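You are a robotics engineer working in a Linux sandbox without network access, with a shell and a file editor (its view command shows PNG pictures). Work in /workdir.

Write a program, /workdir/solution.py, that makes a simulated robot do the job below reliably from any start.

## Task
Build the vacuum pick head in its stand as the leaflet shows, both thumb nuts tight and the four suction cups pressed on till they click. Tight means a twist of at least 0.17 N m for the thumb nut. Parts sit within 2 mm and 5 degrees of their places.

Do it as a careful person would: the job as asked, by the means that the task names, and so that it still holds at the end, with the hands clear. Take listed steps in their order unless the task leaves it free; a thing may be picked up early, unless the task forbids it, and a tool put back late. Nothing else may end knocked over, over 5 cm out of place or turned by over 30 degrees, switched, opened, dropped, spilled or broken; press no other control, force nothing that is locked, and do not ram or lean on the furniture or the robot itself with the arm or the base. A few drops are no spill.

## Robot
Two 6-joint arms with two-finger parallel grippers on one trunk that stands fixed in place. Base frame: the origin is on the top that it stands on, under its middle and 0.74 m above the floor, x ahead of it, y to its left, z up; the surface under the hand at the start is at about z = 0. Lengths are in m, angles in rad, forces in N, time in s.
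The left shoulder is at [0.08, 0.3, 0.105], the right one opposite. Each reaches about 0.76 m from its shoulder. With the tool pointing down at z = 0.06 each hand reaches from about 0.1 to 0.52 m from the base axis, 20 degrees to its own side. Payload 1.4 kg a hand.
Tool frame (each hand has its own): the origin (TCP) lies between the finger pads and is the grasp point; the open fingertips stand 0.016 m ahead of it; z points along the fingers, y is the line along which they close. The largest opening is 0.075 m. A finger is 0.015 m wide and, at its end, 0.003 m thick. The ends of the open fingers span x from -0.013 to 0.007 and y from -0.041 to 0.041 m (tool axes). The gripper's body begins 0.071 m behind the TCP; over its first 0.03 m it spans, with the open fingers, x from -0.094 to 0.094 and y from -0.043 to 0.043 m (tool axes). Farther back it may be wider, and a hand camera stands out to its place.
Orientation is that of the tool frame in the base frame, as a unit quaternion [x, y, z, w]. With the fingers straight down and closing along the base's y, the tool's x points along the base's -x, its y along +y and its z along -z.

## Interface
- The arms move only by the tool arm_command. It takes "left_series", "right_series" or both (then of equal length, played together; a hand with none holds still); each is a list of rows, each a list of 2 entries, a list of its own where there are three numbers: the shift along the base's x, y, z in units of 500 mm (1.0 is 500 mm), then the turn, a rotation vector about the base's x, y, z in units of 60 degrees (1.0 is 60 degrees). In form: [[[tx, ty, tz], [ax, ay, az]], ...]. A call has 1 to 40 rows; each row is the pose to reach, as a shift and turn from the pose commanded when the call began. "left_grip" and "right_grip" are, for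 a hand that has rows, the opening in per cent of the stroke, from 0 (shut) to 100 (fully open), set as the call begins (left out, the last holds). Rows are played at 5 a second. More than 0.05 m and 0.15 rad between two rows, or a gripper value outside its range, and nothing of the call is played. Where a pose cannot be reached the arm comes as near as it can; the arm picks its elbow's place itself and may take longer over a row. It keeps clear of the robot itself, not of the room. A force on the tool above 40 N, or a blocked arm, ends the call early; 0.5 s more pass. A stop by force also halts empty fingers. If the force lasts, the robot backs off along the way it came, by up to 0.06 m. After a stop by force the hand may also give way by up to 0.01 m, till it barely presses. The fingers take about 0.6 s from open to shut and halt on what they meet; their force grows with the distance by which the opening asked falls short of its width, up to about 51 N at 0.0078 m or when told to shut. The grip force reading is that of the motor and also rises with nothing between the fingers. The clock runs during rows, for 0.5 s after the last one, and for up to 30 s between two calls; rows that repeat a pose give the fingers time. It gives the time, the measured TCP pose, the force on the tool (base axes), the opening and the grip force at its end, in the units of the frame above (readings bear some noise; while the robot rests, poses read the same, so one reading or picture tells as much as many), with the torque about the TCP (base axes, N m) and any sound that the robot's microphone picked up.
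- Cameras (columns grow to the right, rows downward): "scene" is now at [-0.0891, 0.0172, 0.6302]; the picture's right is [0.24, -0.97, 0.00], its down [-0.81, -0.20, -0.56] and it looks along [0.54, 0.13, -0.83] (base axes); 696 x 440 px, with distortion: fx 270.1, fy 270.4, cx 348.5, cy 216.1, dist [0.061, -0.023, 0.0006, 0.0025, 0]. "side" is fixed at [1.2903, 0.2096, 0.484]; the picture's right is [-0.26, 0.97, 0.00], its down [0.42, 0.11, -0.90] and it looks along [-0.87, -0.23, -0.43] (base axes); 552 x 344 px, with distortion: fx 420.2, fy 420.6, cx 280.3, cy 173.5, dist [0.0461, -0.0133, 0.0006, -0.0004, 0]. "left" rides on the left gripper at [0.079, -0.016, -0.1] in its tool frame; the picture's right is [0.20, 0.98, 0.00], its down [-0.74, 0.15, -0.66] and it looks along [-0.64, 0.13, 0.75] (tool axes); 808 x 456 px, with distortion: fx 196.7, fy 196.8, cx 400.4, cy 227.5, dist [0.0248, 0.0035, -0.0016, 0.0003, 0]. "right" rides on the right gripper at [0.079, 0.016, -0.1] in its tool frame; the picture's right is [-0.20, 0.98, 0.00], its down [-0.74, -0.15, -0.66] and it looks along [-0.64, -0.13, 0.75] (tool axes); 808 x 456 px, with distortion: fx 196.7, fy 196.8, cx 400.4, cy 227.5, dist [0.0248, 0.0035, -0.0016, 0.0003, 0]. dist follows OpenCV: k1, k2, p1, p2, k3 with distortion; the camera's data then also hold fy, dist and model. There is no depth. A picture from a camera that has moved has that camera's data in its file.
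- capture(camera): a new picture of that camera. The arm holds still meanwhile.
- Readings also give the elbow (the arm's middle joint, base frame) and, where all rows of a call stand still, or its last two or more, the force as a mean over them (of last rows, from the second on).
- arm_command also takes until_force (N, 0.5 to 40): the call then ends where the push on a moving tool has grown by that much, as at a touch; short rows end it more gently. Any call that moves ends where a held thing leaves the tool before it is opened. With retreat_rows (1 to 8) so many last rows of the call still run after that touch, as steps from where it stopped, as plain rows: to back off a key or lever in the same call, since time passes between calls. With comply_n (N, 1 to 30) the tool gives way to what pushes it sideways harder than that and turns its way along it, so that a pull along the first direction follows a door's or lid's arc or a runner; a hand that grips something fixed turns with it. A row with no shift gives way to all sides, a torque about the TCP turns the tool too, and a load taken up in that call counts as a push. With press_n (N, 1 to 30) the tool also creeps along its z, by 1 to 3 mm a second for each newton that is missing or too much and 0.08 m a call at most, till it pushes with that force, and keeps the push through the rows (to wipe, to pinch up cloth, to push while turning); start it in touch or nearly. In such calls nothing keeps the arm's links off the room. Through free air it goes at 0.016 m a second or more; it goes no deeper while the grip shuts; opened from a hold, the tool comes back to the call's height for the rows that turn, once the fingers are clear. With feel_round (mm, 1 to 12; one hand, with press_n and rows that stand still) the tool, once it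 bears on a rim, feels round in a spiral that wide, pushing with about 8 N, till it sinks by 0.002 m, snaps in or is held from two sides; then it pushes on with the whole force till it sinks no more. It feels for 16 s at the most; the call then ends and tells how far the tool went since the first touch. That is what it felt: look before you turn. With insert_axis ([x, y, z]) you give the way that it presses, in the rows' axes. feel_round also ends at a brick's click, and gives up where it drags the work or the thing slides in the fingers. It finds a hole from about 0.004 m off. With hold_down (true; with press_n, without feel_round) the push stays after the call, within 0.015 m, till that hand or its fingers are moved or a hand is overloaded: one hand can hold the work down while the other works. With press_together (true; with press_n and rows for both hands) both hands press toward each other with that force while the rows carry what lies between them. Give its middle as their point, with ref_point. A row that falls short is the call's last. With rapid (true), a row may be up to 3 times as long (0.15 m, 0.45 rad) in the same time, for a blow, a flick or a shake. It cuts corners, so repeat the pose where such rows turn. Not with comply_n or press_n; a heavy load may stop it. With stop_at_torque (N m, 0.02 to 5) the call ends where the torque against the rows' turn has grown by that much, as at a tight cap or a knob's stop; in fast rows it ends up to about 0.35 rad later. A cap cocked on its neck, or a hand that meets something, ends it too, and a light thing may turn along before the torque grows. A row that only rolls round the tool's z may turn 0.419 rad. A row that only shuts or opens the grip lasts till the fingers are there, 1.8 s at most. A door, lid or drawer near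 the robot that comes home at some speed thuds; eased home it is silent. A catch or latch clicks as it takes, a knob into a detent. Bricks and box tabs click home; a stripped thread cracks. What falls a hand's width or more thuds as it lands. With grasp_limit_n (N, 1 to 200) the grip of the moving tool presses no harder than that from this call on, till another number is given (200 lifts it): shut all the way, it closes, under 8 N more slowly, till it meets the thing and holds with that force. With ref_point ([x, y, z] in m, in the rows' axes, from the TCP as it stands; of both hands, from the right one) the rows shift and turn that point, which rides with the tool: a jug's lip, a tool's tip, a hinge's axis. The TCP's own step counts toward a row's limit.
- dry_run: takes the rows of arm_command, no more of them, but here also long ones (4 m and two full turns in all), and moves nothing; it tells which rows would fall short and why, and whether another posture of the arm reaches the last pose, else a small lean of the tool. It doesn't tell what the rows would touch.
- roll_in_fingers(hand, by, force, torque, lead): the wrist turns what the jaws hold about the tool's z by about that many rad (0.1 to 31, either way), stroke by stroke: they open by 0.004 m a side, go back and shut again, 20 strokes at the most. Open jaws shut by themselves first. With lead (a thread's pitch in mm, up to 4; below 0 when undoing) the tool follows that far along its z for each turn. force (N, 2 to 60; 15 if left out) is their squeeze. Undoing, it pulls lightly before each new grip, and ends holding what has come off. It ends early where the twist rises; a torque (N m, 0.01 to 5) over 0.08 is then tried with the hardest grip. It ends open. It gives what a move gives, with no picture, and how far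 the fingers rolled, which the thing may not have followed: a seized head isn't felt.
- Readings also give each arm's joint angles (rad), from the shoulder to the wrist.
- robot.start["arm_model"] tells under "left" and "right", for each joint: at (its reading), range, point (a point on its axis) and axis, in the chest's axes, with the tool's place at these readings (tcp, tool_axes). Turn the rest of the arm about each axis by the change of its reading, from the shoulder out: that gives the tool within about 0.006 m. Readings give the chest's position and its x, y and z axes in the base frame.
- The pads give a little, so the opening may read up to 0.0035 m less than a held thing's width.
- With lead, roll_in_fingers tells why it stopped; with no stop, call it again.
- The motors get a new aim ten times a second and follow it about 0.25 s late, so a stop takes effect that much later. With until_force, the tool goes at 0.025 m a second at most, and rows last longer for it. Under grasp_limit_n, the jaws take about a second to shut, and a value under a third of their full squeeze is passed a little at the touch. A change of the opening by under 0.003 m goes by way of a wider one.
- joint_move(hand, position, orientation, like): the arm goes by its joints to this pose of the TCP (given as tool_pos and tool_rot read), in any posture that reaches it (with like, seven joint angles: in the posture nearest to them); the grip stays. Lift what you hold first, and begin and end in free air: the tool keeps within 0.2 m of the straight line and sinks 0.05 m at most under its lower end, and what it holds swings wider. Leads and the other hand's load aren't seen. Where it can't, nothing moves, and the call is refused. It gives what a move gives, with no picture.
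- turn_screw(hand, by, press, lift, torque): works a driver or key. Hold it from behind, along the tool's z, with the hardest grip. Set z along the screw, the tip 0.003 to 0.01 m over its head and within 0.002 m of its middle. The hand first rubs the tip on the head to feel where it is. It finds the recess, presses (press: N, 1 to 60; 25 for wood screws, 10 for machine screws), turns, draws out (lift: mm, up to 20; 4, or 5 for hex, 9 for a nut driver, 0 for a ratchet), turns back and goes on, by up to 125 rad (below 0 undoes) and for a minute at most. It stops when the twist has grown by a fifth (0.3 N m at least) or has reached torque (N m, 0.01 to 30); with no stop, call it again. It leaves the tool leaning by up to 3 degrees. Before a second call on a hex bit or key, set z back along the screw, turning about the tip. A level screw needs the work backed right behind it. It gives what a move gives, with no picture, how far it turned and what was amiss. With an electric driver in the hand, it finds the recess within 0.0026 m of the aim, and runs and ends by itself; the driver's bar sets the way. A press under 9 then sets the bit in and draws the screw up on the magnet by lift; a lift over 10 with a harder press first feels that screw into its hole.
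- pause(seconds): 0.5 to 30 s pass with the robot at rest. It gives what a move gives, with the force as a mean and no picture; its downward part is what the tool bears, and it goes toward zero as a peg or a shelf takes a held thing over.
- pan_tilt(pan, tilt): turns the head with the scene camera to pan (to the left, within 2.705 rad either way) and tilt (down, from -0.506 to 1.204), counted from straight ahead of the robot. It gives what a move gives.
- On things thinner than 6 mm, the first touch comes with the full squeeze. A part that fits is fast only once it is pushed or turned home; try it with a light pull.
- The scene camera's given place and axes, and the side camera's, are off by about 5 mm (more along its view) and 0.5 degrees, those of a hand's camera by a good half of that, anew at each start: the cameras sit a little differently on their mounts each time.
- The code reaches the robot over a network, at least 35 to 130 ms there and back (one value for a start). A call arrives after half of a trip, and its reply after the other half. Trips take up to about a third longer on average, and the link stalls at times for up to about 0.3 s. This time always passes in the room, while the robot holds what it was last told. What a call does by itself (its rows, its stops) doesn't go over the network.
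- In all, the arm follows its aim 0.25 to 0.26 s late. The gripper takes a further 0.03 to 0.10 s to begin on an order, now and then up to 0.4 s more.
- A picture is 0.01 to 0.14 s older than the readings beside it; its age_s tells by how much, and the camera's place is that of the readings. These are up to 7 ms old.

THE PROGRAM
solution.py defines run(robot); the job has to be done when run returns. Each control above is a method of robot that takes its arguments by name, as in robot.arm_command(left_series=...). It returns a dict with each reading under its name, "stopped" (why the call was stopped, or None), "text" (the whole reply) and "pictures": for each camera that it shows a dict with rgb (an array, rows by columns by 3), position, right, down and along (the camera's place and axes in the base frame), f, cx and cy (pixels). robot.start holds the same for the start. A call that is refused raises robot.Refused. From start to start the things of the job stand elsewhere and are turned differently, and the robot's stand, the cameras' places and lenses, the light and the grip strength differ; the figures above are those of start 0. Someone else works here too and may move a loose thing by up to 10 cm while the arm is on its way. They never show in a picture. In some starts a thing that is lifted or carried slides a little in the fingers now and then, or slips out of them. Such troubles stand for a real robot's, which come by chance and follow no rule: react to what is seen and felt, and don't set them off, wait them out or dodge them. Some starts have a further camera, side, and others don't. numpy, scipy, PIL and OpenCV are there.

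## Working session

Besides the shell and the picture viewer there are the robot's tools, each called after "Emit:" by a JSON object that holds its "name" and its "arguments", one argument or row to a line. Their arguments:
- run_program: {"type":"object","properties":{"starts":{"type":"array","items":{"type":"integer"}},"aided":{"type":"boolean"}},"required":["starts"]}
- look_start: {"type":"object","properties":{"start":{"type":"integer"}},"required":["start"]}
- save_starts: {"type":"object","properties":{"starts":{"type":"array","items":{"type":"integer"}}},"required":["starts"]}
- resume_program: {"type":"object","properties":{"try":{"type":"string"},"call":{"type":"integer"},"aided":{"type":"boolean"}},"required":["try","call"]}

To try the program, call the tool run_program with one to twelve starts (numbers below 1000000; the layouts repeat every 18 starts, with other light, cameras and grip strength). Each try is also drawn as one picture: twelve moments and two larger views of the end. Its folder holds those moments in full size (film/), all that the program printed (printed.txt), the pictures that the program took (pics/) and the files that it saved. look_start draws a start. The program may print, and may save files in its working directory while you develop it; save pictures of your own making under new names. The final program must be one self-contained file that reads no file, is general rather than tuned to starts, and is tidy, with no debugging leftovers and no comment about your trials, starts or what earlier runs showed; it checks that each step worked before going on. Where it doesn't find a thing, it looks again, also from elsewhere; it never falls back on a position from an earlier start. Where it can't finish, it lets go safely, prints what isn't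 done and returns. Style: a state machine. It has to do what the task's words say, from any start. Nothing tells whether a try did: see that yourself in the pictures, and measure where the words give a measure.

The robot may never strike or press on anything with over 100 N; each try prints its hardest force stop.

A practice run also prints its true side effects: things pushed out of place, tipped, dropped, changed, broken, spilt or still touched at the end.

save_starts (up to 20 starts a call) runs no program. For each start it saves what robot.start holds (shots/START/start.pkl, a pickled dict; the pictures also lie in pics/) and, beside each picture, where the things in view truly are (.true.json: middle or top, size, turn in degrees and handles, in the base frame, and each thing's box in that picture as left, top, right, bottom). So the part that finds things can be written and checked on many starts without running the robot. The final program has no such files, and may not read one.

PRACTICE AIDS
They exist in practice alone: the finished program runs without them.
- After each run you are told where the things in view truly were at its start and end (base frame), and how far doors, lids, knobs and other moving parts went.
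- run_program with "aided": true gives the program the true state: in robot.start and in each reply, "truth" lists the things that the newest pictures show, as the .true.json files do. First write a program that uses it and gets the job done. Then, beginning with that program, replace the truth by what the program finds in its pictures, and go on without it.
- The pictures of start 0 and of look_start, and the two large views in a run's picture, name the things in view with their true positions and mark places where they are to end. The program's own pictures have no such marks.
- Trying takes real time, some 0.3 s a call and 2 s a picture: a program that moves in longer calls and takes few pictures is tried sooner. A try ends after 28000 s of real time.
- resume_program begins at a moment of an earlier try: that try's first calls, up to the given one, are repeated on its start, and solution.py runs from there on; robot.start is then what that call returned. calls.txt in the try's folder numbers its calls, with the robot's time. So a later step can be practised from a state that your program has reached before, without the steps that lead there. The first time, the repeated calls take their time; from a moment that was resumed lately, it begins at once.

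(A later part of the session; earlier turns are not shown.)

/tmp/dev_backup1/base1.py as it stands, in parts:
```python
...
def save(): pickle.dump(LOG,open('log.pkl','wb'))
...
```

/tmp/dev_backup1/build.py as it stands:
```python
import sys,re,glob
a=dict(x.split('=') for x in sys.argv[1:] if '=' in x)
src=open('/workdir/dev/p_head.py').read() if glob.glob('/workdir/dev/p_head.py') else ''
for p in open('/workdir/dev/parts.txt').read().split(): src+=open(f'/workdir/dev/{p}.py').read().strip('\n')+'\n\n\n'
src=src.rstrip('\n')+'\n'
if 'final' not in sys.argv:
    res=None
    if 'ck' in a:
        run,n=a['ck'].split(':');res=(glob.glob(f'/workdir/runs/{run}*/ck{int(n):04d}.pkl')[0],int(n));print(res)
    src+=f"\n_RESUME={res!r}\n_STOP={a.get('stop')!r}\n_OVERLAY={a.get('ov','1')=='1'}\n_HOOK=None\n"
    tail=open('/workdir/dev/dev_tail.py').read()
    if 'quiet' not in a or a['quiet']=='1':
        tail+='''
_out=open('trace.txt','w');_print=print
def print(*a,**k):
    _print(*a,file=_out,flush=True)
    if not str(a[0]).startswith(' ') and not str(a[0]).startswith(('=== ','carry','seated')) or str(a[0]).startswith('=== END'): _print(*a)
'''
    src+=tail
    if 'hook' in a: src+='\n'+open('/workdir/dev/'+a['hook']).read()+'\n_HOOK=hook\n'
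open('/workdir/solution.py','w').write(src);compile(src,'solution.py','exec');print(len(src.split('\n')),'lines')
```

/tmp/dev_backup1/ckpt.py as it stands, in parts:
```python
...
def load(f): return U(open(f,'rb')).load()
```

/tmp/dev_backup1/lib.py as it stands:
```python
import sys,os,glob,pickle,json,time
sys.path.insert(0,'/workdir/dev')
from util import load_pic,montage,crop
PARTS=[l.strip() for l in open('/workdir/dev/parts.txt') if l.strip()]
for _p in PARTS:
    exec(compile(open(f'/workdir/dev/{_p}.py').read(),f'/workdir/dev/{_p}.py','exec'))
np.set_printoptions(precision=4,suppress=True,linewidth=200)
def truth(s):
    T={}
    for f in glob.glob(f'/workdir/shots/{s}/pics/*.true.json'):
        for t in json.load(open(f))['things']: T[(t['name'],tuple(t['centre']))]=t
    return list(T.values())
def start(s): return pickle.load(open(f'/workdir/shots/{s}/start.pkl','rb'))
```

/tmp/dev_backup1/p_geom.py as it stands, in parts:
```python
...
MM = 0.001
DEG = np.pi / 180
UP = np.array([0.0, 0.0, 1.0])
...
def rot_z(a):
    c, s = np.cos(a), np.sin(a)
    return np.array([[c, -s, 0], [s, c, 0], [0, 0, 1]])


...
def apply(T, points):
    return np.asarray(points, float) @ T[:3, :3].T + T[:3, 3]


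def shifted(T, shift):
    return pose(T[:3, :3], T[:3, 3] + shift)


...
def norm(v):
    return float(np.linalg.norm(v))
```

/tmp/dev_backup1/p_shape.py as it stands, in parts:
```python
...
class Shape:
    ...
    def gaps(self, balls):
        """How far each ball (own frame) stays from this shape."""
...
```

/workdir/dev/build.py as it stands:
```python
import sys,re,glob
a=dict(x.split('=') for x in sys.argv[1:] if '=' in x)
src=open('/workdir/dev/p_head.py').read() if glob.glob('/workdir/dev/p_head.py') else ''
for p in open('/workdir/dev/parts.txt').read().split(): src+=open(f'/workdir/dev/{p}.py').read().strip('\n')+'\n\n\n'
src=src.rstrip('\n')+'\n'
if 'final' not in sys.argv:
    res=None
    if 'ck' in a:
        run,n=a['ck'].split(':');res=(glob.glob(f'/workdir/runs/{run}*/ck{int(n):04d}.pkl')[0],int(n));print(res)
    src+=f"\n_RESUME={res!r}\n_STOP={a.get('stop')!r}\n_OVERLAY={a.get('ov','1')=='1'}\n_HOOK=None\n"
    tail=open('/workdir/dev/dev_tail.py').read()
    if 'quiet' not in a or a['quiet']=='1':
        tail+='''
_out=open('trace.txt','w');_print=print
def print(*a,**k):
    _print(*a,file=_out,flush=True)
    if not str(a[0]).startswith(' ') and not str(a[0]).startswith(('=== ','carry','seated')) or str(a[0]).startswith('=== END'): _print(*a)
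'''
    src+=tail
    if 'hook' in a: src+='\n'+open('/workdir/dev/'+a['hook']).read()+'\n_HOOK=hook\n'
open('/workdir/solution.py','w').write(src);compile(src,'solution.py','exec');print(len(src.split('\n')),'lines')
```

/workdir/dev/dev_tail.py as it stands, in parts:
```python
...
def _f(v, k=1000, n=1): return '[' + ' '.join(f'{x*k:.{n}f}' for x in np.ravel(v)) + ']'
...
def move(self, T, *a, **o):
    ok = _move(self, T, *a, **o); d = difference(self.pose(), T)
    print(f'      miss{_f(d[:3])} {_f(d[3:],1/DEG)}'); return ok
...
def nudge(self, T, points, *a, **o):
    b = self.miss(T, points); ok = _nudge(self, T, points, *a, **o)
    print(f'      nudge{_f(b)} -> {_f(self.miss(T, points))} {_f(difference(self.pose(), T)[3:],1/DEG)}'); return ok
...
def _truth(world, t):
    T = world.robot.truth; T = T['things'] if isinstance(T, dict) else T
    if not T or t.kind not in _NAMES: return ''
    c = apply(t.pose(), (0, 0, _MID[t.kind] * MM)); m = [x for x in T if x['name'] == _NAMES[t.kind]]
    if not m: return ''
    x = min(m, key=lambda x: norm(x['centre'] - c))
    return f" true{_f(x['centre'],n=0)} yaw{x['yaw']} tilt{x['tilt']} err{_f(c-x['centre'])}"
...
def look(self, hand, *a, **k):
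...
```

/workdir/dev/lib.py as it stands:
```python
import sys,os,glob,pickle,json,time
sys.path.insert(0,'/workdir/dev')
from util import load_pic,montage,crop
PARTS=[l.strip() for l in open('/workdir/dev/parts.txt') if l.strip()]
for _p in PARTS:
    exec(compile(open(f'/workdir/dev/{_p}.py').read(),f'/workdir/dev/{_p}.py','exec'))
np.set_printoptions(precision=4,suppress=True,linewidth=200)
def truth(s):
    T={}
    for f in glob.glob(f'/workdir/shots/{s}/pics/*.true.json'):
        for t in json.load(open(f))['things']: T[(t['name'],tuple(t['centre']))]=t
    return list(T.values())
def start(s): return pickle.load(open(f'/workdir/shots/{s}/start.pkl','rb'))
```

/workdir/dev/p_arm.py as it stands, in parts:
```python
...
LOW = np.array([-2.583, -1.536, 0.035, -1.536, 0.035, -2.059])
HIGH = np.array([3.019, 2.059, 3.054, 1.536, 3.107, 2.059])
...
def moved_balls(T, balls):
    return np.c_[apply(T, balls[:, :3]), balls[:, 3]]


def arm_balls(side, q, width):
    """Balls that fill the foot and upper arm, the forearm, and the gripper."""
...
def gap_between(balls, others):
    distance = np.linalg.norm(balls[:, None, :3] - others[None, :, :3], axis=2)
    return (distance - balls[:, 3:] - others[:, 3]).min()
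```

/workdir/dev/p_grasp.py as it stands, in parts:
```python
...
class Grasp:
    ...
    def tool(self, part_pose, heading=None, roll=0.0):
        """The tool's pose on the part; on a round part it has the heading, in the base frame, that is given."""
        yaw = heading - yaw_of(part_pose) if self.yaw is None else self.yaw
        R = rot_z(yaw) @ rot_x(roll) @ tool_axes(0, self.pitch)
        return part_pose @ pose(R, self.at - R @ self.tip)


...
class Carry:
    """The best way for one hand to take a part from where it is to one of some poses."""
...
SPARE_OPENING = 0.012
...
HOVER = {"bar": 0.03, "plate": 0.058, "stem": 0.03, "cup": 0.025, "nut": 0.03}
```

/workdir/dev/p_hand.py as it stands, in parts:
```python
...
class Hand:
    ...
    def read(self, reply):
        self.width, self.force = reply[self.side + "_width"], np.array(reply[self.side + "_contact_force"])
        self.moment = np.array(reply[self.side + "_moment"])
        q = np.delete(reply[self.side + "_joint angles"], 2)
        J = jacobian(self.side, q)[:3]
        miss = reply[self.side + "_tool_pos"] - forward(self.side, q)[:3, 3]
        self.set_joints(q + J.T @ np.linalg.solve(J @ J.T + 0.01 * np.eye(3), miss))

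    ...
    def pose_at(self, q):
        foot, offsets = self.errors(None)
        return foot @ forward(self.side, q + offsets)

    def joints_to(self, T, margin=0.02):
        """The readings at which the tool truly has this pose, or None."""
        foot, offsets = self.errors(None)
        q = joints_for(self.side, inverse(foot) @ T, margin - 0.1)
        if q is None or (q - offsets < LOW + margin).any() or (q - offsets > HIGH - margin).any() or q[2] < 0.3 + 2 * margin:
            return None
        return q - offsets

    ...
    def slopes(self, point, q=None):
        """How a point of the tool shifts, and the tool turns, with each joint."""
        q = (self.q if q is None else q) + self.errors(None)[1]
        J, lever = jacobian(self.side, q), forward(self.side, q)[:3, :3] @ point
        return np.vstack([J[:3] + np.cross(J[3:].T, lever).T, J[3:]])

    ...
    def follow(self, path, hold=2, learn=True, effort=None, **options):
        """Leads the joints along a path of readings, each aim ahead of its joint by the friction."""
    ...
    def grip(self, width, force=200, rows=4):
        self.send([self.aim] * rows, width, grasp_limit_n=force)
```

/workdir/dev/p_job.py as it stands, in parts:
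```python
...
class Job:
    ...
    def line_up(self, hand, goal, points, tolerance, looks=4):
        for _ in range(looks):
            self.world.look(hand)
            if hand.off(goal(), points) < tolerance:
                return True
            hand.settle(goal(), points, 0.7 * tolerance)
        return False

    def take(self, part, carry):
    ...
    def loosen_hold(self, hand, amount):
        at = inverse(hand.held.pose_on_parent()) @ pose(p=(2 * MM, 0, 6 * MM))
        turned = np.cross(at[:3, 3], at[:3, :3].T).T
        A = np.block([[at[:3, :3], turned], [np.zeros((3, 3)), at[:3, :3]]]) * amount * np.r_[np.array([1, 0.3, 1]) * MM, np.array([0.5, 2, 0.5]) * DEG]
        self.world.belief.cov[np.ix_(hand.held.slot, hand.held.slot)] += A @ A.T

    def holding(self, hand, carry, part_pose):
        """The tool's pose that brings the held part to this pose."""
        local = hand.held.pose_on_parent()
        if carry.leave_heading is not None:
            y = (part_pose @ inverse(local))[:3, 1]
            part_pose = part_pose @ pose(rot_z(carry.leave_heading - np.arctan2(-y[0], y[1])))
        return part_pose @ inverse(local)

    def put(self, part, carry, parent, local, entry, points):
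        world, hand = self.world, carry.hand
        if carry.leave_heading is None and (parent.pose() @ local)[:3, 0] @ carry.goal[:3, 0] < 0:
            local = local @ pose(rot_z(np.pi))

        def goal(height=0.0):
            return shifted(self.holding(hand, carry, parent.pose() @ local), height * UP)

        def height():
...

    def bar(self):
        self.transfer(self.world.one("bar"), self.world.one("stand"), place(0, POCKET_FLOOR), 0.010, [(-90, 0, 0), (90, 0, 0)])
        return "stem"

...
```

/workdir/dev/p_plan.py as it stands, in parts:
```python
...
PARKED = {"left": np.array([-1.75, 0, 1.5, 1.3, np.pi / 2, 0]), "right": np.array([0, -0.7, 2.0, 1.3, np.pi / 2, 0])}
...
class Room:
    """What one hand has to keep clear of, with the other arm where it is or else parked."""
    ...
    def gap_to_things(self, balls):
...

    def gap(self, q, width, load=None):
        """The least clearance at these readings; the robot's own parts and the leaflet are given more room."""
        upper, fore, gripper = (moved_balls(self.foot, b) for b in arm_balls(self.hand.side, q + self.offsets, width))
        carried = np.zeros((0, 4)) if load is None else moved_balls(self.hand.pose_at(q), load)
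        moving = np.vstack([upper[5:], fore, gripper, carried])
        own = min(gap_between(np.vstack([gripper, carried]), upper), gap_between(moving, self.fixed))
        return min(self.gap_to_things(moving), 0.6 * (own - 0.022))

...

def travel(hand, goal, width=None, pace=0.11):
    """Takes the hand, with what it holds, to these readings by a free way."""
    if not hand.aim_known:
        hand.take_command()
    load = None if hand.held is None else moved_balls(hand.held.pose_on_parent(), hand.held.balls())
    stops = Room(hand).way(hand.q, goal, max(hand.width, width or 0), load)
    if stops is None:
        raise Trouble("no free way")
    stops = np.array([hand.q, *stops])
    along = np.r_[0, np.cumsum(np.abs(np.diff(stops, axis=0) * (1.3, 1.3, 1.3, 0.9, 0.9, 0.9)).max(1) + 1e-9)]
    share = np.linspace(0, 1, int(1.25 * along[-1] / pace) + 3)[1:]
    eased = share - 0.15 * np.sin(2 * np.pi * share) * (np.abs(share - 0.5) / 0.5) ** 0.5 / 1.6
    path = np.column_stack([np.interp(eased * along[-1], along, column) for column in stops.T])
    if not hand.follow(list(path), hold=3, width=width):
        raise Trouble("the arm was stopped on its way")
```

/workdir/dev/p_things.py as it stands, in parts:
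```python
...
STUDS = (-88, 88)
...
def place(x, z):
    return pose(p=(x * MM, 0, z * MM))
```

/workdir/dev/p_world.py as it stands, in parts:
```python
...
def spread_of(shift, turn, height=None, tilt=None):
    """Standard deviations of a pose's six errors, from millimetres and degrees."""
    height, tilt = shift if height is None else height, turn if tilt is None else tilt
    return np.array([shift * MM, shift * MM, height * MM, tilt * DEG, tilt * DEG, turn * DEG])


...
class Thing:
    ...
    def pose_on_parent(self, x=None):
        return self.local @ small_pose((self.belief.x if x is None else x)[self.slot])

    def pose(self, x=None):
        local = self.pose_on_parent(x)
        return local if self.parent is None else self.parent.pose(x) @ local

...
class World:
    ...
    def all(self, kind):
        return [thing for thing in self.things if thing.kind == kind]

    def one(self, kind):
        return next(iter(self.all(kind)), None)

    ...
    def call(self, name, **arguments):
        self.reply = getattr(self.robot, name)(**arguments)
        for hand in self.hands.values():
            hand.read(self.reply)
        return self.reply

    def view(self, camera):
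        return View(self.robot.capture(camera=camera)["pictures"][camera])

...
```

```bash
cd /workdir/dev; python3 - <<'E'
s=open('p_job.py').read()
a=s.index('    def put(self');b=s.index('    def bar(self')
s=s[:a]+'''    def bring(self, part, carry, parent, local, entry, points):
        world, hand = self.world, carry.hand
        if carry.leave_heading is None and (parent.pose() @ local)[:3, 0] @ carry.goal[:3, 0] < 0:
            local = local @ pose(rot_z(np.pi))

        def goal(height=0.0):
            return shifted(self.holding(hand, carry, parent.pose() @ local), height * UP)

        def height():
            return (part.pose() - parent.pose() @ local)[2, 3]
        travel(hand, hand.joints_to(goal(HOVER[part.kind])))
        self.loosen_hold(hand, 0.5)
        world.look(hand)
        points = apply(part.pose_on_parent(), np.array(points) * MM)
        hand.move(goal(entry + 0.007))
        world.look(hand)
        hand.nudge(goal(entry + 0.004), points)
        self.line_up(hand, lambda: goal(entry + 0.003), points, 0.0009)
        return goal, height, points, local

    def lower(self, hand, goal, height, points, most=10):
        force = 0
        for _ in range(25):
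            before = height()
            down = hand.slopes(points.mean(0))[2]
            hand.move(goal(before - 0.004), 0.02, learn=False, effort=-force * down, hold=1)
            print("   lower", force, round(height() / MM, 1))
            if height() > before - 0.001:
                force += 2
                if height() < 0.002 and force > 2 or force > most:
                    break
        self.world.look(hand)
        print("  depth", round(height() / MM, 1))

    def release(self, hand, parent, local):
        world, part = self.world, hand.held
        hand.weight = 0.0
        hand.follow([hand.q + hand.slack], hold=0, learn=False)
        hand.grip(hand.width + SPARE_OPENING, 200)
        part.put(parent, local, spread_of(1.5, 1, 3, 2))
        hand.held = None
        world.look(hand)
        hand.move(shifted(hand.pose(), HOVER[part.kind] * UP))
        world.look(hand)
        print("seated", part.kind, world.belief.x[part.slot] * 1000, _truth(world, part))
        part.put(parent, local, spread_of(0.3, 0.15, 0.1, 0.1))

    def fetch(self, part, parent, local):
        goals = [parent.pose() @ local]
        carry = Carry(self.world, part, goals + [goals[0] @ pose(rot_z(np.pi))] * (part.kind in ("bar", "plate")))
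        g = carry.grasp
        print("carry", part.kind, carry.hand.side, round(carry.cost, 2), g.at, round(g.pitch / DEG), g.yaw, g.roll, carry.take_heading, carry.leave_heading)
        other = self.world.other(carry.hand)
        if np.abs(other.q - PARKED[other.side]).max() > 0.3:
            travel(other, PARKED[other.side])
        self.take(part, carry)
        return carry

    def transfer(self, part, parent, local, entry, points):
        carry = self.fetch(part, parent, local)
        goal, height, points, local = self.bring(part, carry, parent, local, entry, points)
        self.lower(carry.hand, goal, height, points)
        self.release(carry.hand, parent, local)

'''+s[b:]
open('p_job.py','w').write(s)
E
cat > h_nut.py <<'E'
_gf = grasps_for
def grasps_for(kind): return [g for g in _gf(kind) if kind != 'nut' or abs(g.pitch) < .01]
def hook(job, state):
    w = job.world; bar = w.one('bar'); nut = w.all('nut')[0]
    x = min(STUDS, key=lambda x: (bar.pose() @ place(x, 0))[1, 3]); local = place(x, 33)
    carry = job.fetch(nut, bar, local); h = carry.hand
    goal, height, points, local = job.bring(nut, carry, bar, local, 0.014, [(0, 0, 0)])
    job.lower(h, goal, height, points, 5)
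    _ck.save((job, (carry, local)), f'ck{w.robot.n:04d}.pkl')
    for k in range(5):
        rep = w.call('roll_in_fingers', hand=h.side, by=12.0, lead=1.25, force=15, torque=0.25)
        print('roll', [l for l in rep['text'].split('\n') if not l.startswith(('left', 'right', 'chest', 'head', 'truth'))][:5], _f(h.pose()[:3, 3]), h.q, h.width)
        w.view(h.side); print('nut', _truth(w, nut))
        if 'twist' in rep['text'] or 'tight' in rep['text']: break
    return None
E
python3 build.py hook=h_nut.py ck=011_start9:204
```

```text
('/workdir/runs/011_start9/ck0204.pkl', 204)
1599 lines
```

Emit:
{"name": "resume_program", "arguments": {
  "try": "011_start9",
  "call": 204,
  "aided": true
}}

```text
start 9: the program ran to its end; ended at 379 s after 2 calls; force stops 0; side effects: none; picture: runs/013_start9/film.png
truly, at the start (base frame, m): vacuum bar middle [0.377, 0.284, 0.045], turned -91.0 degrees; keeper plate middle [0.233, 0.31, 0.018], turned -93.0 degrees; cup stem middle [0.298, -0.146, 0.036], turned -81.0 degrees; cup stem middle [0.306, -0.196, 0.036], turned -81.0 degrees; cup stem middle [0.315, -0.245, 0.036], turned -81.0 degrees; cup stem middle [0.323, -0.294, 0.036], turned -81.0 degrees; suction cup middle [0.23, -0.203, 0.021], turned -101.0 degrees; suction cup middle [0.221, -0.252, 0.021], turned -101.0 degrees; suction cup middle [0.211, -0.301, 0.021], turned -101.0 degrees; suction cup middle [0.202, -0.35, 0.021], turned -101.0 degrees; thumb nut middle [0.136, -0.106, 0.008], turned 31.0 degrees; thumb nut middle [0.03, -0.183, 0.008], turned 2.0 degrees; bar rest middle [0.377, 0.284, 0.017], turned -91.0 degrees; stem block middle [0.31, -0.22, 0.01], turned -81.0 degrees; plate rest middle [0.233, 0.31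, 0.007], turned -93.0 degrees; peg board middle [0.216, -0.277, 0.008], turned -101.0 degrees
truly, at the end (base frame, m): vacuum bar middle [0.195, 0.07, 0.056], turned 90.0 degrees; keeper plate middle [0.194, 0.07, 0.075], turned 90.0 degrees; cup stem middle [0.195, 0.022, 0.083], turned -26.0 degrees; cup stem middle [0.195, 0.054, 0.083], turned -23.0 degrees; cup stem middle [0.195, 0.086, 0.083], turned -22.0 degrees; cup stem middle [0.195, 0.118, 0.083], turned -11.0 degrees; suction cup middle [0.23, -0.203, 0.021], turned -101.0 degrees; suction cup middle [0.221, -0.252, 0.021], turned -101.0 degrees; suction cup middle [0.211, -0.301, 0.021], turned -101.0 degrees; suction cup middle [0.202, -0.35, 0.021], turned -101.0 degrees; thumb nut middle [0.136, -0.106, 0.008], turned 31.0 degrees; thumb nut middle [0.03, -0.183, 0.008], turned 2.0 degrees; peg board middle [0.216, -0.277, 0.008], turned -101.0 degrees; stem block middle [0.31, -0.22, 0.01], turned -81.0 degrees; plate rest middle [0.233, 0.31, 0.007], turned -93.0 degrees; leaflet middle [0.546, -0.041, 0.133], turned -88.0 degrees
Traceback (most recent call last):
  File "solution.py", line 1567, in run
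    if _HOOK: state = _HOOK(job, state)
                      ~~~~~^^^^^^^^^^^^
  File "solution.py", line 1587, in hook
    carry = job.fetch(nut, bar, local); h = carry.hand
  File "solution.py", line 1466, in fetch
    self.take(part, carry)
    ~~~~~~~~~^^^^^^^^^^^^^
  File "solution.py", line 1380, in take
    travel(hand, hand.joints_to(goal(LIFT[part.kind])), grasp.width + SPARE_OPENING)
    ~~~~~~^^^^^^^^^^^^^^^^^^^^^^^^^^^^^^^^^^^^^^^^^^^^^^^^^^^^^^^^^^^^^^^^^^^^^^^^^^
  File "solution.py", line 1216, in travel
    raise Trouble("no free way")
<run_path>.Trouble: no free way
```

```bash
cd /workdir/dev; cat >> lib.py <<'E'
def load_ck(run,n):
    import ckpt;ckpt.G.update(globals());ckpt.G['_robot']=None
    return ckpt.load(glob.glob(f'/workdir/runs/{run}*/ck{n:04d}.pkl')[0])
E
cat ../runs/013_start9/trace.txt | head -3 | cut -c1-200
cat > t_way.py <<'E'
exec(open('lib.py').read())
job,_=load_ck('011_start9',204);w=job.world;bar=w.one('bar');nut=w.all('nut')[0]
_gf = grasps_for
def grasps_for(kind): return [g for g in _gf(kind) if kind != 'nut' or abs(g.pitch) < .01]
x = min(STUDS, key=lambda x: (bar.pose() @ place(x, 0))[1, 3]); local = place(x, 33)
w.hands['left'].q=PARKED['left']
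c=Carry(w,nut,[bar.pose()@local]);h=c.hand;print(h.side,h.q,nut.pose()[:3,3])
q=h.joints_to(shifted(c.grasp.tool(nut.pose(),c.take_heading),.025*UP));print(q);r=Room(h)
print(r.gap(h.q,.036),r.gap(q,.036),[round(r.gap(a,.036),3) for a in np.linspace(h.q,q,15)])
E
python3 t_way.py
```

```text
carry nut right 1.58 [0.    0.    0.006] 0 None 0.0 1.1199967112322478 1.4650818082875208
  #206 t379 l n46 p[13.4 607.6 210.3] dq[-2781 -29 -219 6 113 619] lag[-12 9 -16 7 5 6] F[1 -5 -5] w41.3
Traceback (most recent call last):
right [-0.0036 -0.6946  1.9846  1.295   1.5766 -0.0032] [ 0.0301 -0.1816  0.    ]
[ 1.629  -0.4332  2.4741  1.0848  1.5634  0.5074]
0.017006969004516675 0.008875351222971836 [np.float64(0.017), np.float64(0.015), np.float64(0.013), np.float64(0.012), np.float64(0.011), np.float64(0.01), np.float64(0.01), np.float64(0.01), np.float64(0.009), np.float64(0.008), np.float64(0.008), np.float64(0.008), np.float64(0.008), np.float64(0.008), np.float64(0.009)]
```

```bash
cd /workdir/dev; python3 - <<'E'
s=open('p_plan.py').read()
a=s.index('    def gap(self, q');b=s.index('def travel')
s=s[:a]+'''    def gaps(self, q, width, load=None):
        """The least clearance from the things at these readings, and that from the robot's own parts."""
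        upper, fore, gripper = (moved_balls(self.foot, b) for b in arm_balls(self.hand.side, q + self.offsets, width))
        if load is not None:
            gripper = np.vstack([gripper, moved_balls(self.hand.pose_at(q), load)])
        moving = np.vstack([upper[5:], fore, gripper])
        return np.array([self.gap_to_things(moving), min(gap_between(gripper, upper), gap_between(moving, self.fixed))])

    def gap(self, q, width, load=None):
        """One figure for both clearances; the robot keeps itself farther from its own parts."""
        things, own = self.gaps(q, width, load)
        return min(things, 0.6 * (own - 0.022))

    def way(self, start, goal, width, load=None):
        """Readings to pass on the way between two postures, or None."""
        ends = np.array([self.gaps(q, width, load) - 0.002 for q in (start, goal)])
        points = np.array([self.hand.pose_at(q)[:3, 3] for q in (start, goal)])
        rng = np.random.default_rng(1)

        def free(a, b, wanted):
            count = int(np.abs((b - a) * (1, 1, 1, 0.5, 0.4, 0.3)).max() / 0.02) + 2
            for q in rng.permutation(np.linspace(a, b, count)):
                away = np.maximum(np.linalg.norm(self.hand.pose_at(q)[:3, 3] - points, axis=1) - 0.01, 0)
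                needed = np.minimum((wanted, 0.032), (ends + np.outer(away, (0.25, 0.03))).min(0))
                if (self.gaps(q, width, load) < needed).any():
                    return False
            return True

        def raised(q, angle):
            return np.clip(q + angle * np.array([0, -1, 0, 0.3, 0, 0]), LOW + 0.05, HIGH - 0.05)

        def lifted(q, height):
            above = self.hand.joints_to(shifted(self.hand.pose_at(q), height * UP), 0.03)
            return raised(q, 2.5 * height) if above is None else above

        routes = [[]] + [[up(start, a * size), up(goal, a * size)] for a in (1, 2, 4) for up, size in ((lifted, 0.03), (raised, 0.13))]
        for _ in range(100):
            middle = raised(start + rng.uniform(0, 1, 6) * (goal - start) + rng.normal(0, 0.25, 6), rng.uniform(0.1, 0.8))
            routes.append([lifted(start, rng.uniform(0, 0.1)), middle, lifted(goal, rng.uniform(0, 0.1))])
        for wanted in (0.025, 0.012):
            for route in routes:
                stops = [start, *route, goal]
                if all(free(a, b, wanted) for a, b in zip(stops, stops[1:])):
                    return stops[1:]
        return None


'''+s[b:]
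open('p_plan.py','w').write(s)
E
echo "t=time.time();print(r.way(h.q,q,.036),time.time()-t)" >> t_way.py; python3 t_way.py | tail -2; python3 build.py hook=h_nut.py ck=011_start9:204
```

```text
0.017006969004516675 0.008875351222971836 [np.float64(0.017), np.float64(0.015), np.float64(0.013), np.float64(0.012), np.float64(0.011), np.float64(0.01), np.float64(0.01), np.float64(0.01), np.float64(0.009), np.float64(0.008), np.float64(0.008), np.float64(0.008), np.float64(0.008), np.float64(0.008), np.float64(0.009)]
[array([ 1.629 , -0.4332,  2.4741,  1.0848,  1.5634,  0.5074])] 0.20100927352905273
('/workdir/runs/011_start9/ck0204.pkl', 204)
1609 lines
```

Emit:
{"name": "resume_program", "arguments": {
  "try": "011_start9",
  "call": 204,
  "aided": true
}}

```text
start 9: the program ran to its end; ended at 386 s after 3 calls; force stops 0; side effects: none; picture: runs/014_start9/film.png
truly, at the start (base frame, m): vacuum bar middle [0.377, 0.284, 0.045], turned -91.0 degrees; keeper plate middle [0.233, 0.31, 0.018], turned -93.0 degrees; cup stem middle [0.298, -0.146, 0.036], turned -81.0 degrees; cup stem middle [0.306, -0.196, 0.036], turned -81.0 degrees; cup stem middle [0.315, -0.245, 0.036], turned -81.0 degrees; cup stem middle [0.323, -0.294, 0.036], turned -81.0 degrees; suction cup middle [0.23, -0.203, 0.021], turned -101.0 degrees; suction cup middle [0.221, -0.252, 0.021], turned -101.0 degrees; suction cup middle [0.211, -0.301, 0.021], turned -101.0 degrees; suction cup middle [0.202, -0.35, 0.021], turned -101.0 degrees; thumb nut middle [0.136, -0.106, 0.008], turned 31.0 degrees; thumb nut middle [0.03, -0.183, 0.008], turned 2.0 degrees; bar rest middle [0.377, 0.284, 0.017], turned -91.0 degrees; stem block middle [0.31, -0.22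, 0.01], turned -81.0 degrees; plate rest middle [0.233, 0.31, 0.007], turned -93.0 degrees; peg board middle [0.216, -0.277, 0.008], turned -101.0 degrees
truly, at the end (base frame, m): vacuum bar middle [0.195, 0.07, 0.056], turned 90.0 degrees; keeper plate middle [0.194, 0.07, 0.075], turned 90.0 degrees; cup stem middle [0.195, 0.022, 0.083], turned -26.0 degrees; cup stem middle [0.195, 0.054, 0.083], turned -23.0 degrees; cup stem middle [0.195, 0.086, 0.083], turned -22.0 degrees; cup stem middle [0.195, 0.118, 0.083], turned -11.0 degrees; suction cup middle [0.23, -0.203, 0.021], turned -101.0 degrees; suction cup middle [0.221, -0.252, 0.021], turned -101.0 degrees; suction cup middle [0.211, -0.301, 0.021], turned -101.0 degrees; suction cup middle [0.202, -0.35, 0.021], turned -101.0 degrees; thumb nut middle [0.136, -0.106, 0.008], turned 31.0 degrees; thumb nut middle [0.03, -0.183, 0.008], turned 2.0 degrees; peg board middle [0.216, -0.277, 0.008], turned -101.0 degrees; stem block middle [0.31, -0.22, 0.01], turned -81.0 degrees; plate rest middle [0.233, 0.31, 0.007], turned -93.0 degrees
Traceback (most recent call last):
  File "solution.py", line 1577, in run
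    if _HOOK: state = _HOOK(job, state)
                      ~~~~~^^^^^^^^^^^^
  File "solution.py", line 1597, in hook
    carry = job.fetch(nut, bar, local); h = carry.hand
  File "solution.py", line 1476, in fetch
    self.take(part, carry)
    ~~~~~~~~~^^^^^^^^^^^^^
  File "solution.py", line 1390, in take
    travel(hand, hand.joints_to(goal(LIFT[part.kind])), grasp.width + SPARE_OPENING)
    ~~~~~~^^^^^^^^^^^^^^^^^^^^^^^^^^^^^^^^^^^^^^^^^^^^^^^^^^^^^^^^^^^^^^^^^^^^^^^^^^
  File "solution.py", line 1233, in travel
    raise Trouble("the arm was stopped on its way")
<run_path>.Trouble: the arm was stopped on its way
```

```bash
cd /workdir; ls; ls dev runs; grep '!!' runs/014_start9/trace.txt; tail -30 runs/014_start9/trace.txt; wc -l dev/p_*.py
```

```text
dev
pics
runs
shots
solution.py
start0
dev:
D.json
__pycache__
armerr.py
ba.py
ba0.pkl
ba1.pkl
ba2.py
base0.py
base1.py
build.py
ckpt.py
dev_tail.py
dims.py
fake.py
fing.py
fing2.py
h_cal.py
h_nut.py
h_press.py
h_step.py
lib.py
models.py
ortho.py
ov.py
p_arm.py
p_fit.py
p_geom.py
p_grasp.py
p_hand.py
p_job.py
p_plan.py
p_shape.py
p_survey.py
p_things.py
p_view.py
p_world.py
parts.txt
t_cal.py
t_cal2.py
t_far.py
t_far2.py
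t_plan.py
t_reach.py
t_step.py
t_step2.py
t_step3.py
t_survey.py
t_wall.py
t_way.py
util.py

runs:
002_start9
003_start9
004_start9
005_start9
006_start13
006_start14
006_start9
007_start9
008_start11
008_start13
008_start14
008_start3
009_start14
009_start3
010_start14
011_start11
011_start3
011_start9
012_start14
013_start9
014_start9
  #207 arm_command !! None ["right hand out of reach, approached as far as the arm can: row 23 (row 23: the arm would meet the robot's body; short by 0.011 m and 0.052 rad)"]
carry nut right 1.58 [0.    0.    0.006] 0 None 0.0 1.1199967112322478 1.4650818082875208
  #206 t380 l n50 p[12.6 611.8 203.6] dq[-2785 1 -225 4 106 611] lag[-8 -21 17 -16 -0 -9] F[0 6 4] w41.3
  #207 arm_command !! None ["right hand out of reach, approached as far as the arm can: row 23 (row 23: the arm would meet the robot's body; short by 0.011 m and 0.052 rad)"]
  #207 t386 r n29 p[53.0 -169.1 58.8] dq[1471 233 443 -189 -17 463] lag[0 0 0 0 0 0] F[2 -1 2] w35.9
Traceback (most recent call last):
  File "solution.py", line 1577, in run
    if _HOOK: state = _HOOK(job, state)
                      ~~~~~^^^^^^^^^^^^
  File "solution.py", line 1597, in hook
    carry = job.fetch(nut, bar, local); h = carry.hand
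  File "solution.py", line 1476, in fetch
    self.take(part, carry)
    ~~~~~~~~~^^^^^^^^^^^^^
  File "solution.py", line 1390, in take
    travel(hand, hand.joints_to(goal(LIFT[part.kind])), grasp.width + SPARE_OPENING)
    ~~~~~~^^^^^^^^^^^^^^^^^^^^^^^^^^^^^^^^^^^^^^^^^^^^^^^^^^^^^^^^^^^^^^^^^^^^^^^^^^
  File "solution.py", line 1233, in travel
    raise Trouble("the arm was stopped on its way")
<run_path>.Trouble: the arm was stopped on its way

  left foot [2.2 6.2 -0.7 1.6 -14.3 -0.4] off [22.1 10.4 -4.0 -33.0 12.9 73.3] lag [-1 -2 1 -1 0 0 0 1 1 1 -0 -0]
  right foot [0.4 0.7 -1.8 -3.8 -17.4 -0.2] off [-15.4 12.4 -9.8 8.8 -9.8 -14.0] lag [-1 -0 -1 0 0 -1 0 0 0 0 -0 0]
  119 dev/p_arm.py
  127 dev/p_fit.py
   85 dev/p_geom.py
   97 dev/p_grasp.py
  227 dev/p_hand.py
  175 dev/p_job.py
   96 dev/p_plan.py
  112 dev/p_shape.py
  111 dev/p_survey.py
  115 dev/p_things.py
   91 dev/p_view.py
  149 dev/p_world.py
 1504 total
```

```bash
cd /workdir/dev; cat parts.txt build.py dev_tail.py h_nut.py lib.py
```

```text
p_geom
p_shape
p_view
p_fit
p_things
p_arm
p_survey
p_world
p_hand
p_plan
p_grasp
p_job
import sys,re,glob
a=dict(x.split('=') for x in sys.argv[1:] if '=' in x)
src=open('/workdir/dev/p_head.py').read() if glob.glob('/workdir/dev/p_head.py') else ''
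for p in open('/workdir/dev/parts.txt').read().split(): src+=open(f'/workdir/dev/{p}.py').read().strip('\n')+'\n\n\n'
src=src.rstrip('\n')+'\n'
if 'final' not in sys.argv:
    res=None
    if 'ck' in a:
        run,n=a['ck'].split(':');res=(glob.glob(f'/workdir/runs/{run}*/ck{int(n):04d}.pkl')[0],int(n));print(res)
    src+=f"\n_RESUME={res!r}\n_STOP={a.get('stop')!r}\n_OVERLAY={a.get('ov','1')=='1'}\n_HOOK=None\n"
    tail=open('/workdir/dev/dev_tail.py').read()
    if 'quiet' not in a or a['quiet']=='1':
        tail+='''
_out=open('trace.txt','w');_print=print
def print(*a,**k):
    _print(*a,file=_out,flush=True)
    if not str(a[0]).startswith(' ') and not str(a[0]).startswith(('=== ','carry','seated')) or str(a[0]).startswith('=== END'): _print(*a)
'''
    src+=tail
    if 'hook' in a: src+='\n'+open('/workdir/dev/'+a['hook']).read()+'\n_HOOK=hook\n'
open('/workdir/solution.py','w').write(src);compile(src,'solution.py','exec');print(len(src.split('\n')),'lines')

# ================= development only =================
import sys as _sys, time as _time, pickle as _pickle, traceback as _tb
_sys.path.insert(0, '/workdir/dev')
import ckpt as _ck
np.set_printoptions(precision=3, suppress=True, linewidth=220)
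def _f(v, k=1000, n=1): return '[' + ' '.join(f'{x*k:.{n}f}' for x in np.ravel(v)) + ']'
class _Robot:
    def __init__(s, r, n): s.r, s.start, s.Refused, s.n, s.truth, s.t, s.log = r, r.start, r.Refused, n, None, 0, []
    def __getattr__(s, name):
        def f(**k):
            rep = getattr(s.r, name)(**k); s.n += 1
            s.truth = rep.get('truth', s.truth); s.t = rep.get('time', s.t)
            s.log.append((s.n, name, k, {a: b for a, b in rep.items() if a not in ('pictures', 'truth', 'arm_model')}))
            extra = [l for l in rep['text'].split('\n') if not l.startswith(('left_', 'right_', 'time', 'chest', 'head', 'truth', 'Picture', 'picture', 'ok', 'OK', 'stops so far')) and 'joints allow' not in l and l.strip()]
            if name != 'capture' and (rep['stopped'] or extra): print(f'  #{s.n} {name} !!', rep['stopped'], str(extra)[:400])
            return rep
        return f
_send = Hand.send
def send(self, aims, width=None, **o):
    q0 = self.q.copy(); ok = _send(self, aims, width, **o); r = self.world.robot
    print(f'  #{r.n} t{r.t:.0f} {self.side[0]} n{len(aims)} p{_f(self.pose()[:3,3])} dq{_f(self.q-q0,n=0)} lag{_f(self.aim-self.q,n=0)} F{_f(self.force,1,0)} w{self.width*1000:.1f}' + (f' {({k:v for k,v in o.items() if "series" not in k})}' if o else ''))
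    return ok
Hand.send = send
_move = Hand.move
def move(self, T, *a, **o):
    ok = _move(self, T, *a, **o); d = difference(self.pose(), T)
    print(f'      miss{_f(d[:3])} {_f(d[3:],1/DEG)}'); return ok
Hand.move = move
_nudge = Hand.nudge
def nudge(self, T, points, *a, **o):
    b = self.miss(T, points); ok = _nudge(self, T, points, *a, **o)
    print(f'      nudge{_f(b)} -> {_f(self.miss(T, points))} {_f(difference(self.pose(), T)[3:],1/DEG)}'); return ok
Hand.nudge = nudge
_NAMES = {'bar': 'vacuum bar', 'plate': 'keeper plate', 'stem': 'cup stem', 'cup': 'suction cup', 'nut': 'thumb nut', 'block': 'stem block', 'board': 'peg board'}
_MID = {'bar': 11, 'plate': 4, 'stem': 15.5, 'cup': 11, 'nut': 8, 'block': 10, 'board': 8}
def _truth(world, t):
    T = world.robot.truth; T = T['things'] if isinstance(T, dict) else T
    if not T or t.kind not in _NAMES: return ''
    c = apply(t.pose(), (0, 0, _MID[t.kind] * MM)); m = [x for x in T if x['name'] == _NAMES[t.kind]]
    if not m: return ''
    x = min(m, key=lambda x: norm(x['centre'] - c))
    return f" true{_f(x['centre'],n=0)} yaw{x['yaw']} tilt{x['tilt']} err{_f(c-x['centre'])}"
_look = World.look
def look(self, hand, *a, **k):
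    p0 = hand.pose(); t0 = _time.process_time(); s = _look(self, hand, *a, **k); d = difference(hand.pose(), p0); fit = s.fit; n = self.robot.n
    sup = ' '.join(f'{t.kind[:2]}{s.support(t)[0]:.1f}/{s.support(t)[1]:.0f}' for t in s.things if s.support(t)[1] > 12 and norm(t.pose()[:3,3]-hand.pose()[:3,3]) < .13)
    print(f'  #{n} LOOK {hand.side[0]} sup{fit.support()[0]:.2f} z{fit.surprise:.1f} jump{_f(d[:3])}{_f(d[3:],1/DEG)} {sup} cpu{_time.process_time()-t0:.1f}')
    if hand.held is not None:
        t = hand.held; L = t.pose_on_parent()
        print(f'      held {t.kind} at{_f(t.pose()[:3,3])} up{_f(t.pose()[:2,2],1/DEG)} yaw{yaw_of(t.pose())/DEG:.1f} inhand{_f(L[:3,3])} x{_f(self.belief.x[t.slot])}' + _truth(self, t))
    if _OVERLAY and len(fit.owner):
        im = cv2.resize(s.view.rgb, None, fx=2, fy=2, interpolation=cv2.INTER_CUBIC).clip(0, 255).astype(np.uint8)
        for uv, f in zip(fit.outline.pixels(fit.x), fit.found):
            cv2.circle(im, tuple((((uv + .5) * 2 - .5) * 16).round().astype(int).tolist()), 11, (0, 255, 0) if f else (255, 0, 0), -1, cv2.LINE_AA, 4)
        cv2.imwrite(f'ov{n:04d}.jpg', im[:700, 300:1316][::-1, ::-1, ::-1], [cv2.IMWRITE_JPEG_QUALITY, 88])
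    return s
World.look = look
def run(robot):
    r = _Robot(robot, _RESUME[1] if _RESUME else 0); _ck.G.update(globals()); _ck.G['_robot'] = r; t0 = _time.time()
    r.truth = robot.start.get('truth')
    if _RESUME: job, state = _ck.load(_RESUME[0])
    else: job, state = Job(r), 'prepare'
    try:
        if _HOOK: state = _HOOK(job, state)
        while state and state != _STOP:
            print(f'=== {state} #{r.n} t{r.t:.0f} real{_time.time()-t0:.0f}'); _ck.save((job, state), f'ck{r.n:04d}.pkl')
            state = job.step(state) if hasattr(job, 'step') else getattr(job, state)()
        print(f'=== END {state} #{r.n} t{r.t:.0f} real{_time.time()-t0:.0f}'); _ck.save((job, state), f'ck{r.n:04d}.pkl')
        if hasattr(job, 'finish') and not state: job.finish()
    except Exception: print(_tb.format_exc())
    for h in job.world.hands.values(): print(' ', h.side, 'foot', _f(job.world.belief.x[h.foot_slot]), 'off', _f(job.world.belief.x[h.offset_slot]), 'lag', _f(h.lag.state.T, n=0))
    _pickle.dump(r.log, open('log.pkl', 'wb'))
_gf = grasps_for
def grasps_for(kind): return [g for g in _gf(kind) if kind != 'nut' or abs(g.pitch) < .01]
def hook(job, state):
    w = job.world; bar = w.one('bar'); nut = w.all('nut')[0]
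    x = min(STUDS, key=lambda x: (bar.pose() @ place(x, 0))[1, 3]); local = place(x, 33)
    carry = job.fetch(nut, bar, local); h = carry.hand
    goal, height, points, local = job.bring(nut, carry, bar, local, 0.014, [(0, 0, 0)])
    job.lower(h, goal, height, points, 5)
    _ck.save((job, (carry, local)), f'ck{w.robot.n:04d}.pkl')
    for k in range(5):
        rep = w.call('roll_in_fingers', hand=h.side, by=12.0, lead=1.25, force=15, torque=0.25)
        print('roll', [l for l in rep['text'].split('\n') if not l.startswith(('left', 'right', 'chest', 'head', 'truth'))][:5], _f(h.pose()[:3, 3]), h.q, h.width)
        w.view(h.side); print('nut', _truth(w, nut))
        if 'twist' in rep['text'] or 'tight' in rep['text']: break
    return None
import sys,os,glob,pickle,json,time
sys.path.insert(0,'/workdir/dev')
from util import load_pic,montage,crop
PARTS=[l.strip() for l in open('/workdir/dev/parts.txt') if l.strip()]
for _p in PARTS:
    exec(compile(open(f'/workdir/dev/{_p}.py').read(),f'/workdir/dev/{_p}.py','exec'))
np.set_printoptions(precision=4,suppress=True,linewidth=200)
def truth(s):
    T={}
    for f in glob.glob(f'/workdir/shots/{s}/pics/*.true.json'):
        for t in json.load(open(f))['things']: T[(t['name'],tuple(t['centre']))]=t
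    return list(T.values())
def start(s): return pickle.load(open(f'/workdir/shots/{s}/start.pkl','rb'))
def load_ck(run,n):
    import ckpt;ckpt.G.update(globals());ckpt.G['_robot']=None
    return ckpt.load(glob.glob(f'/workdir/runs/{run}*/ck{n:04d}.pkl')[0])
```

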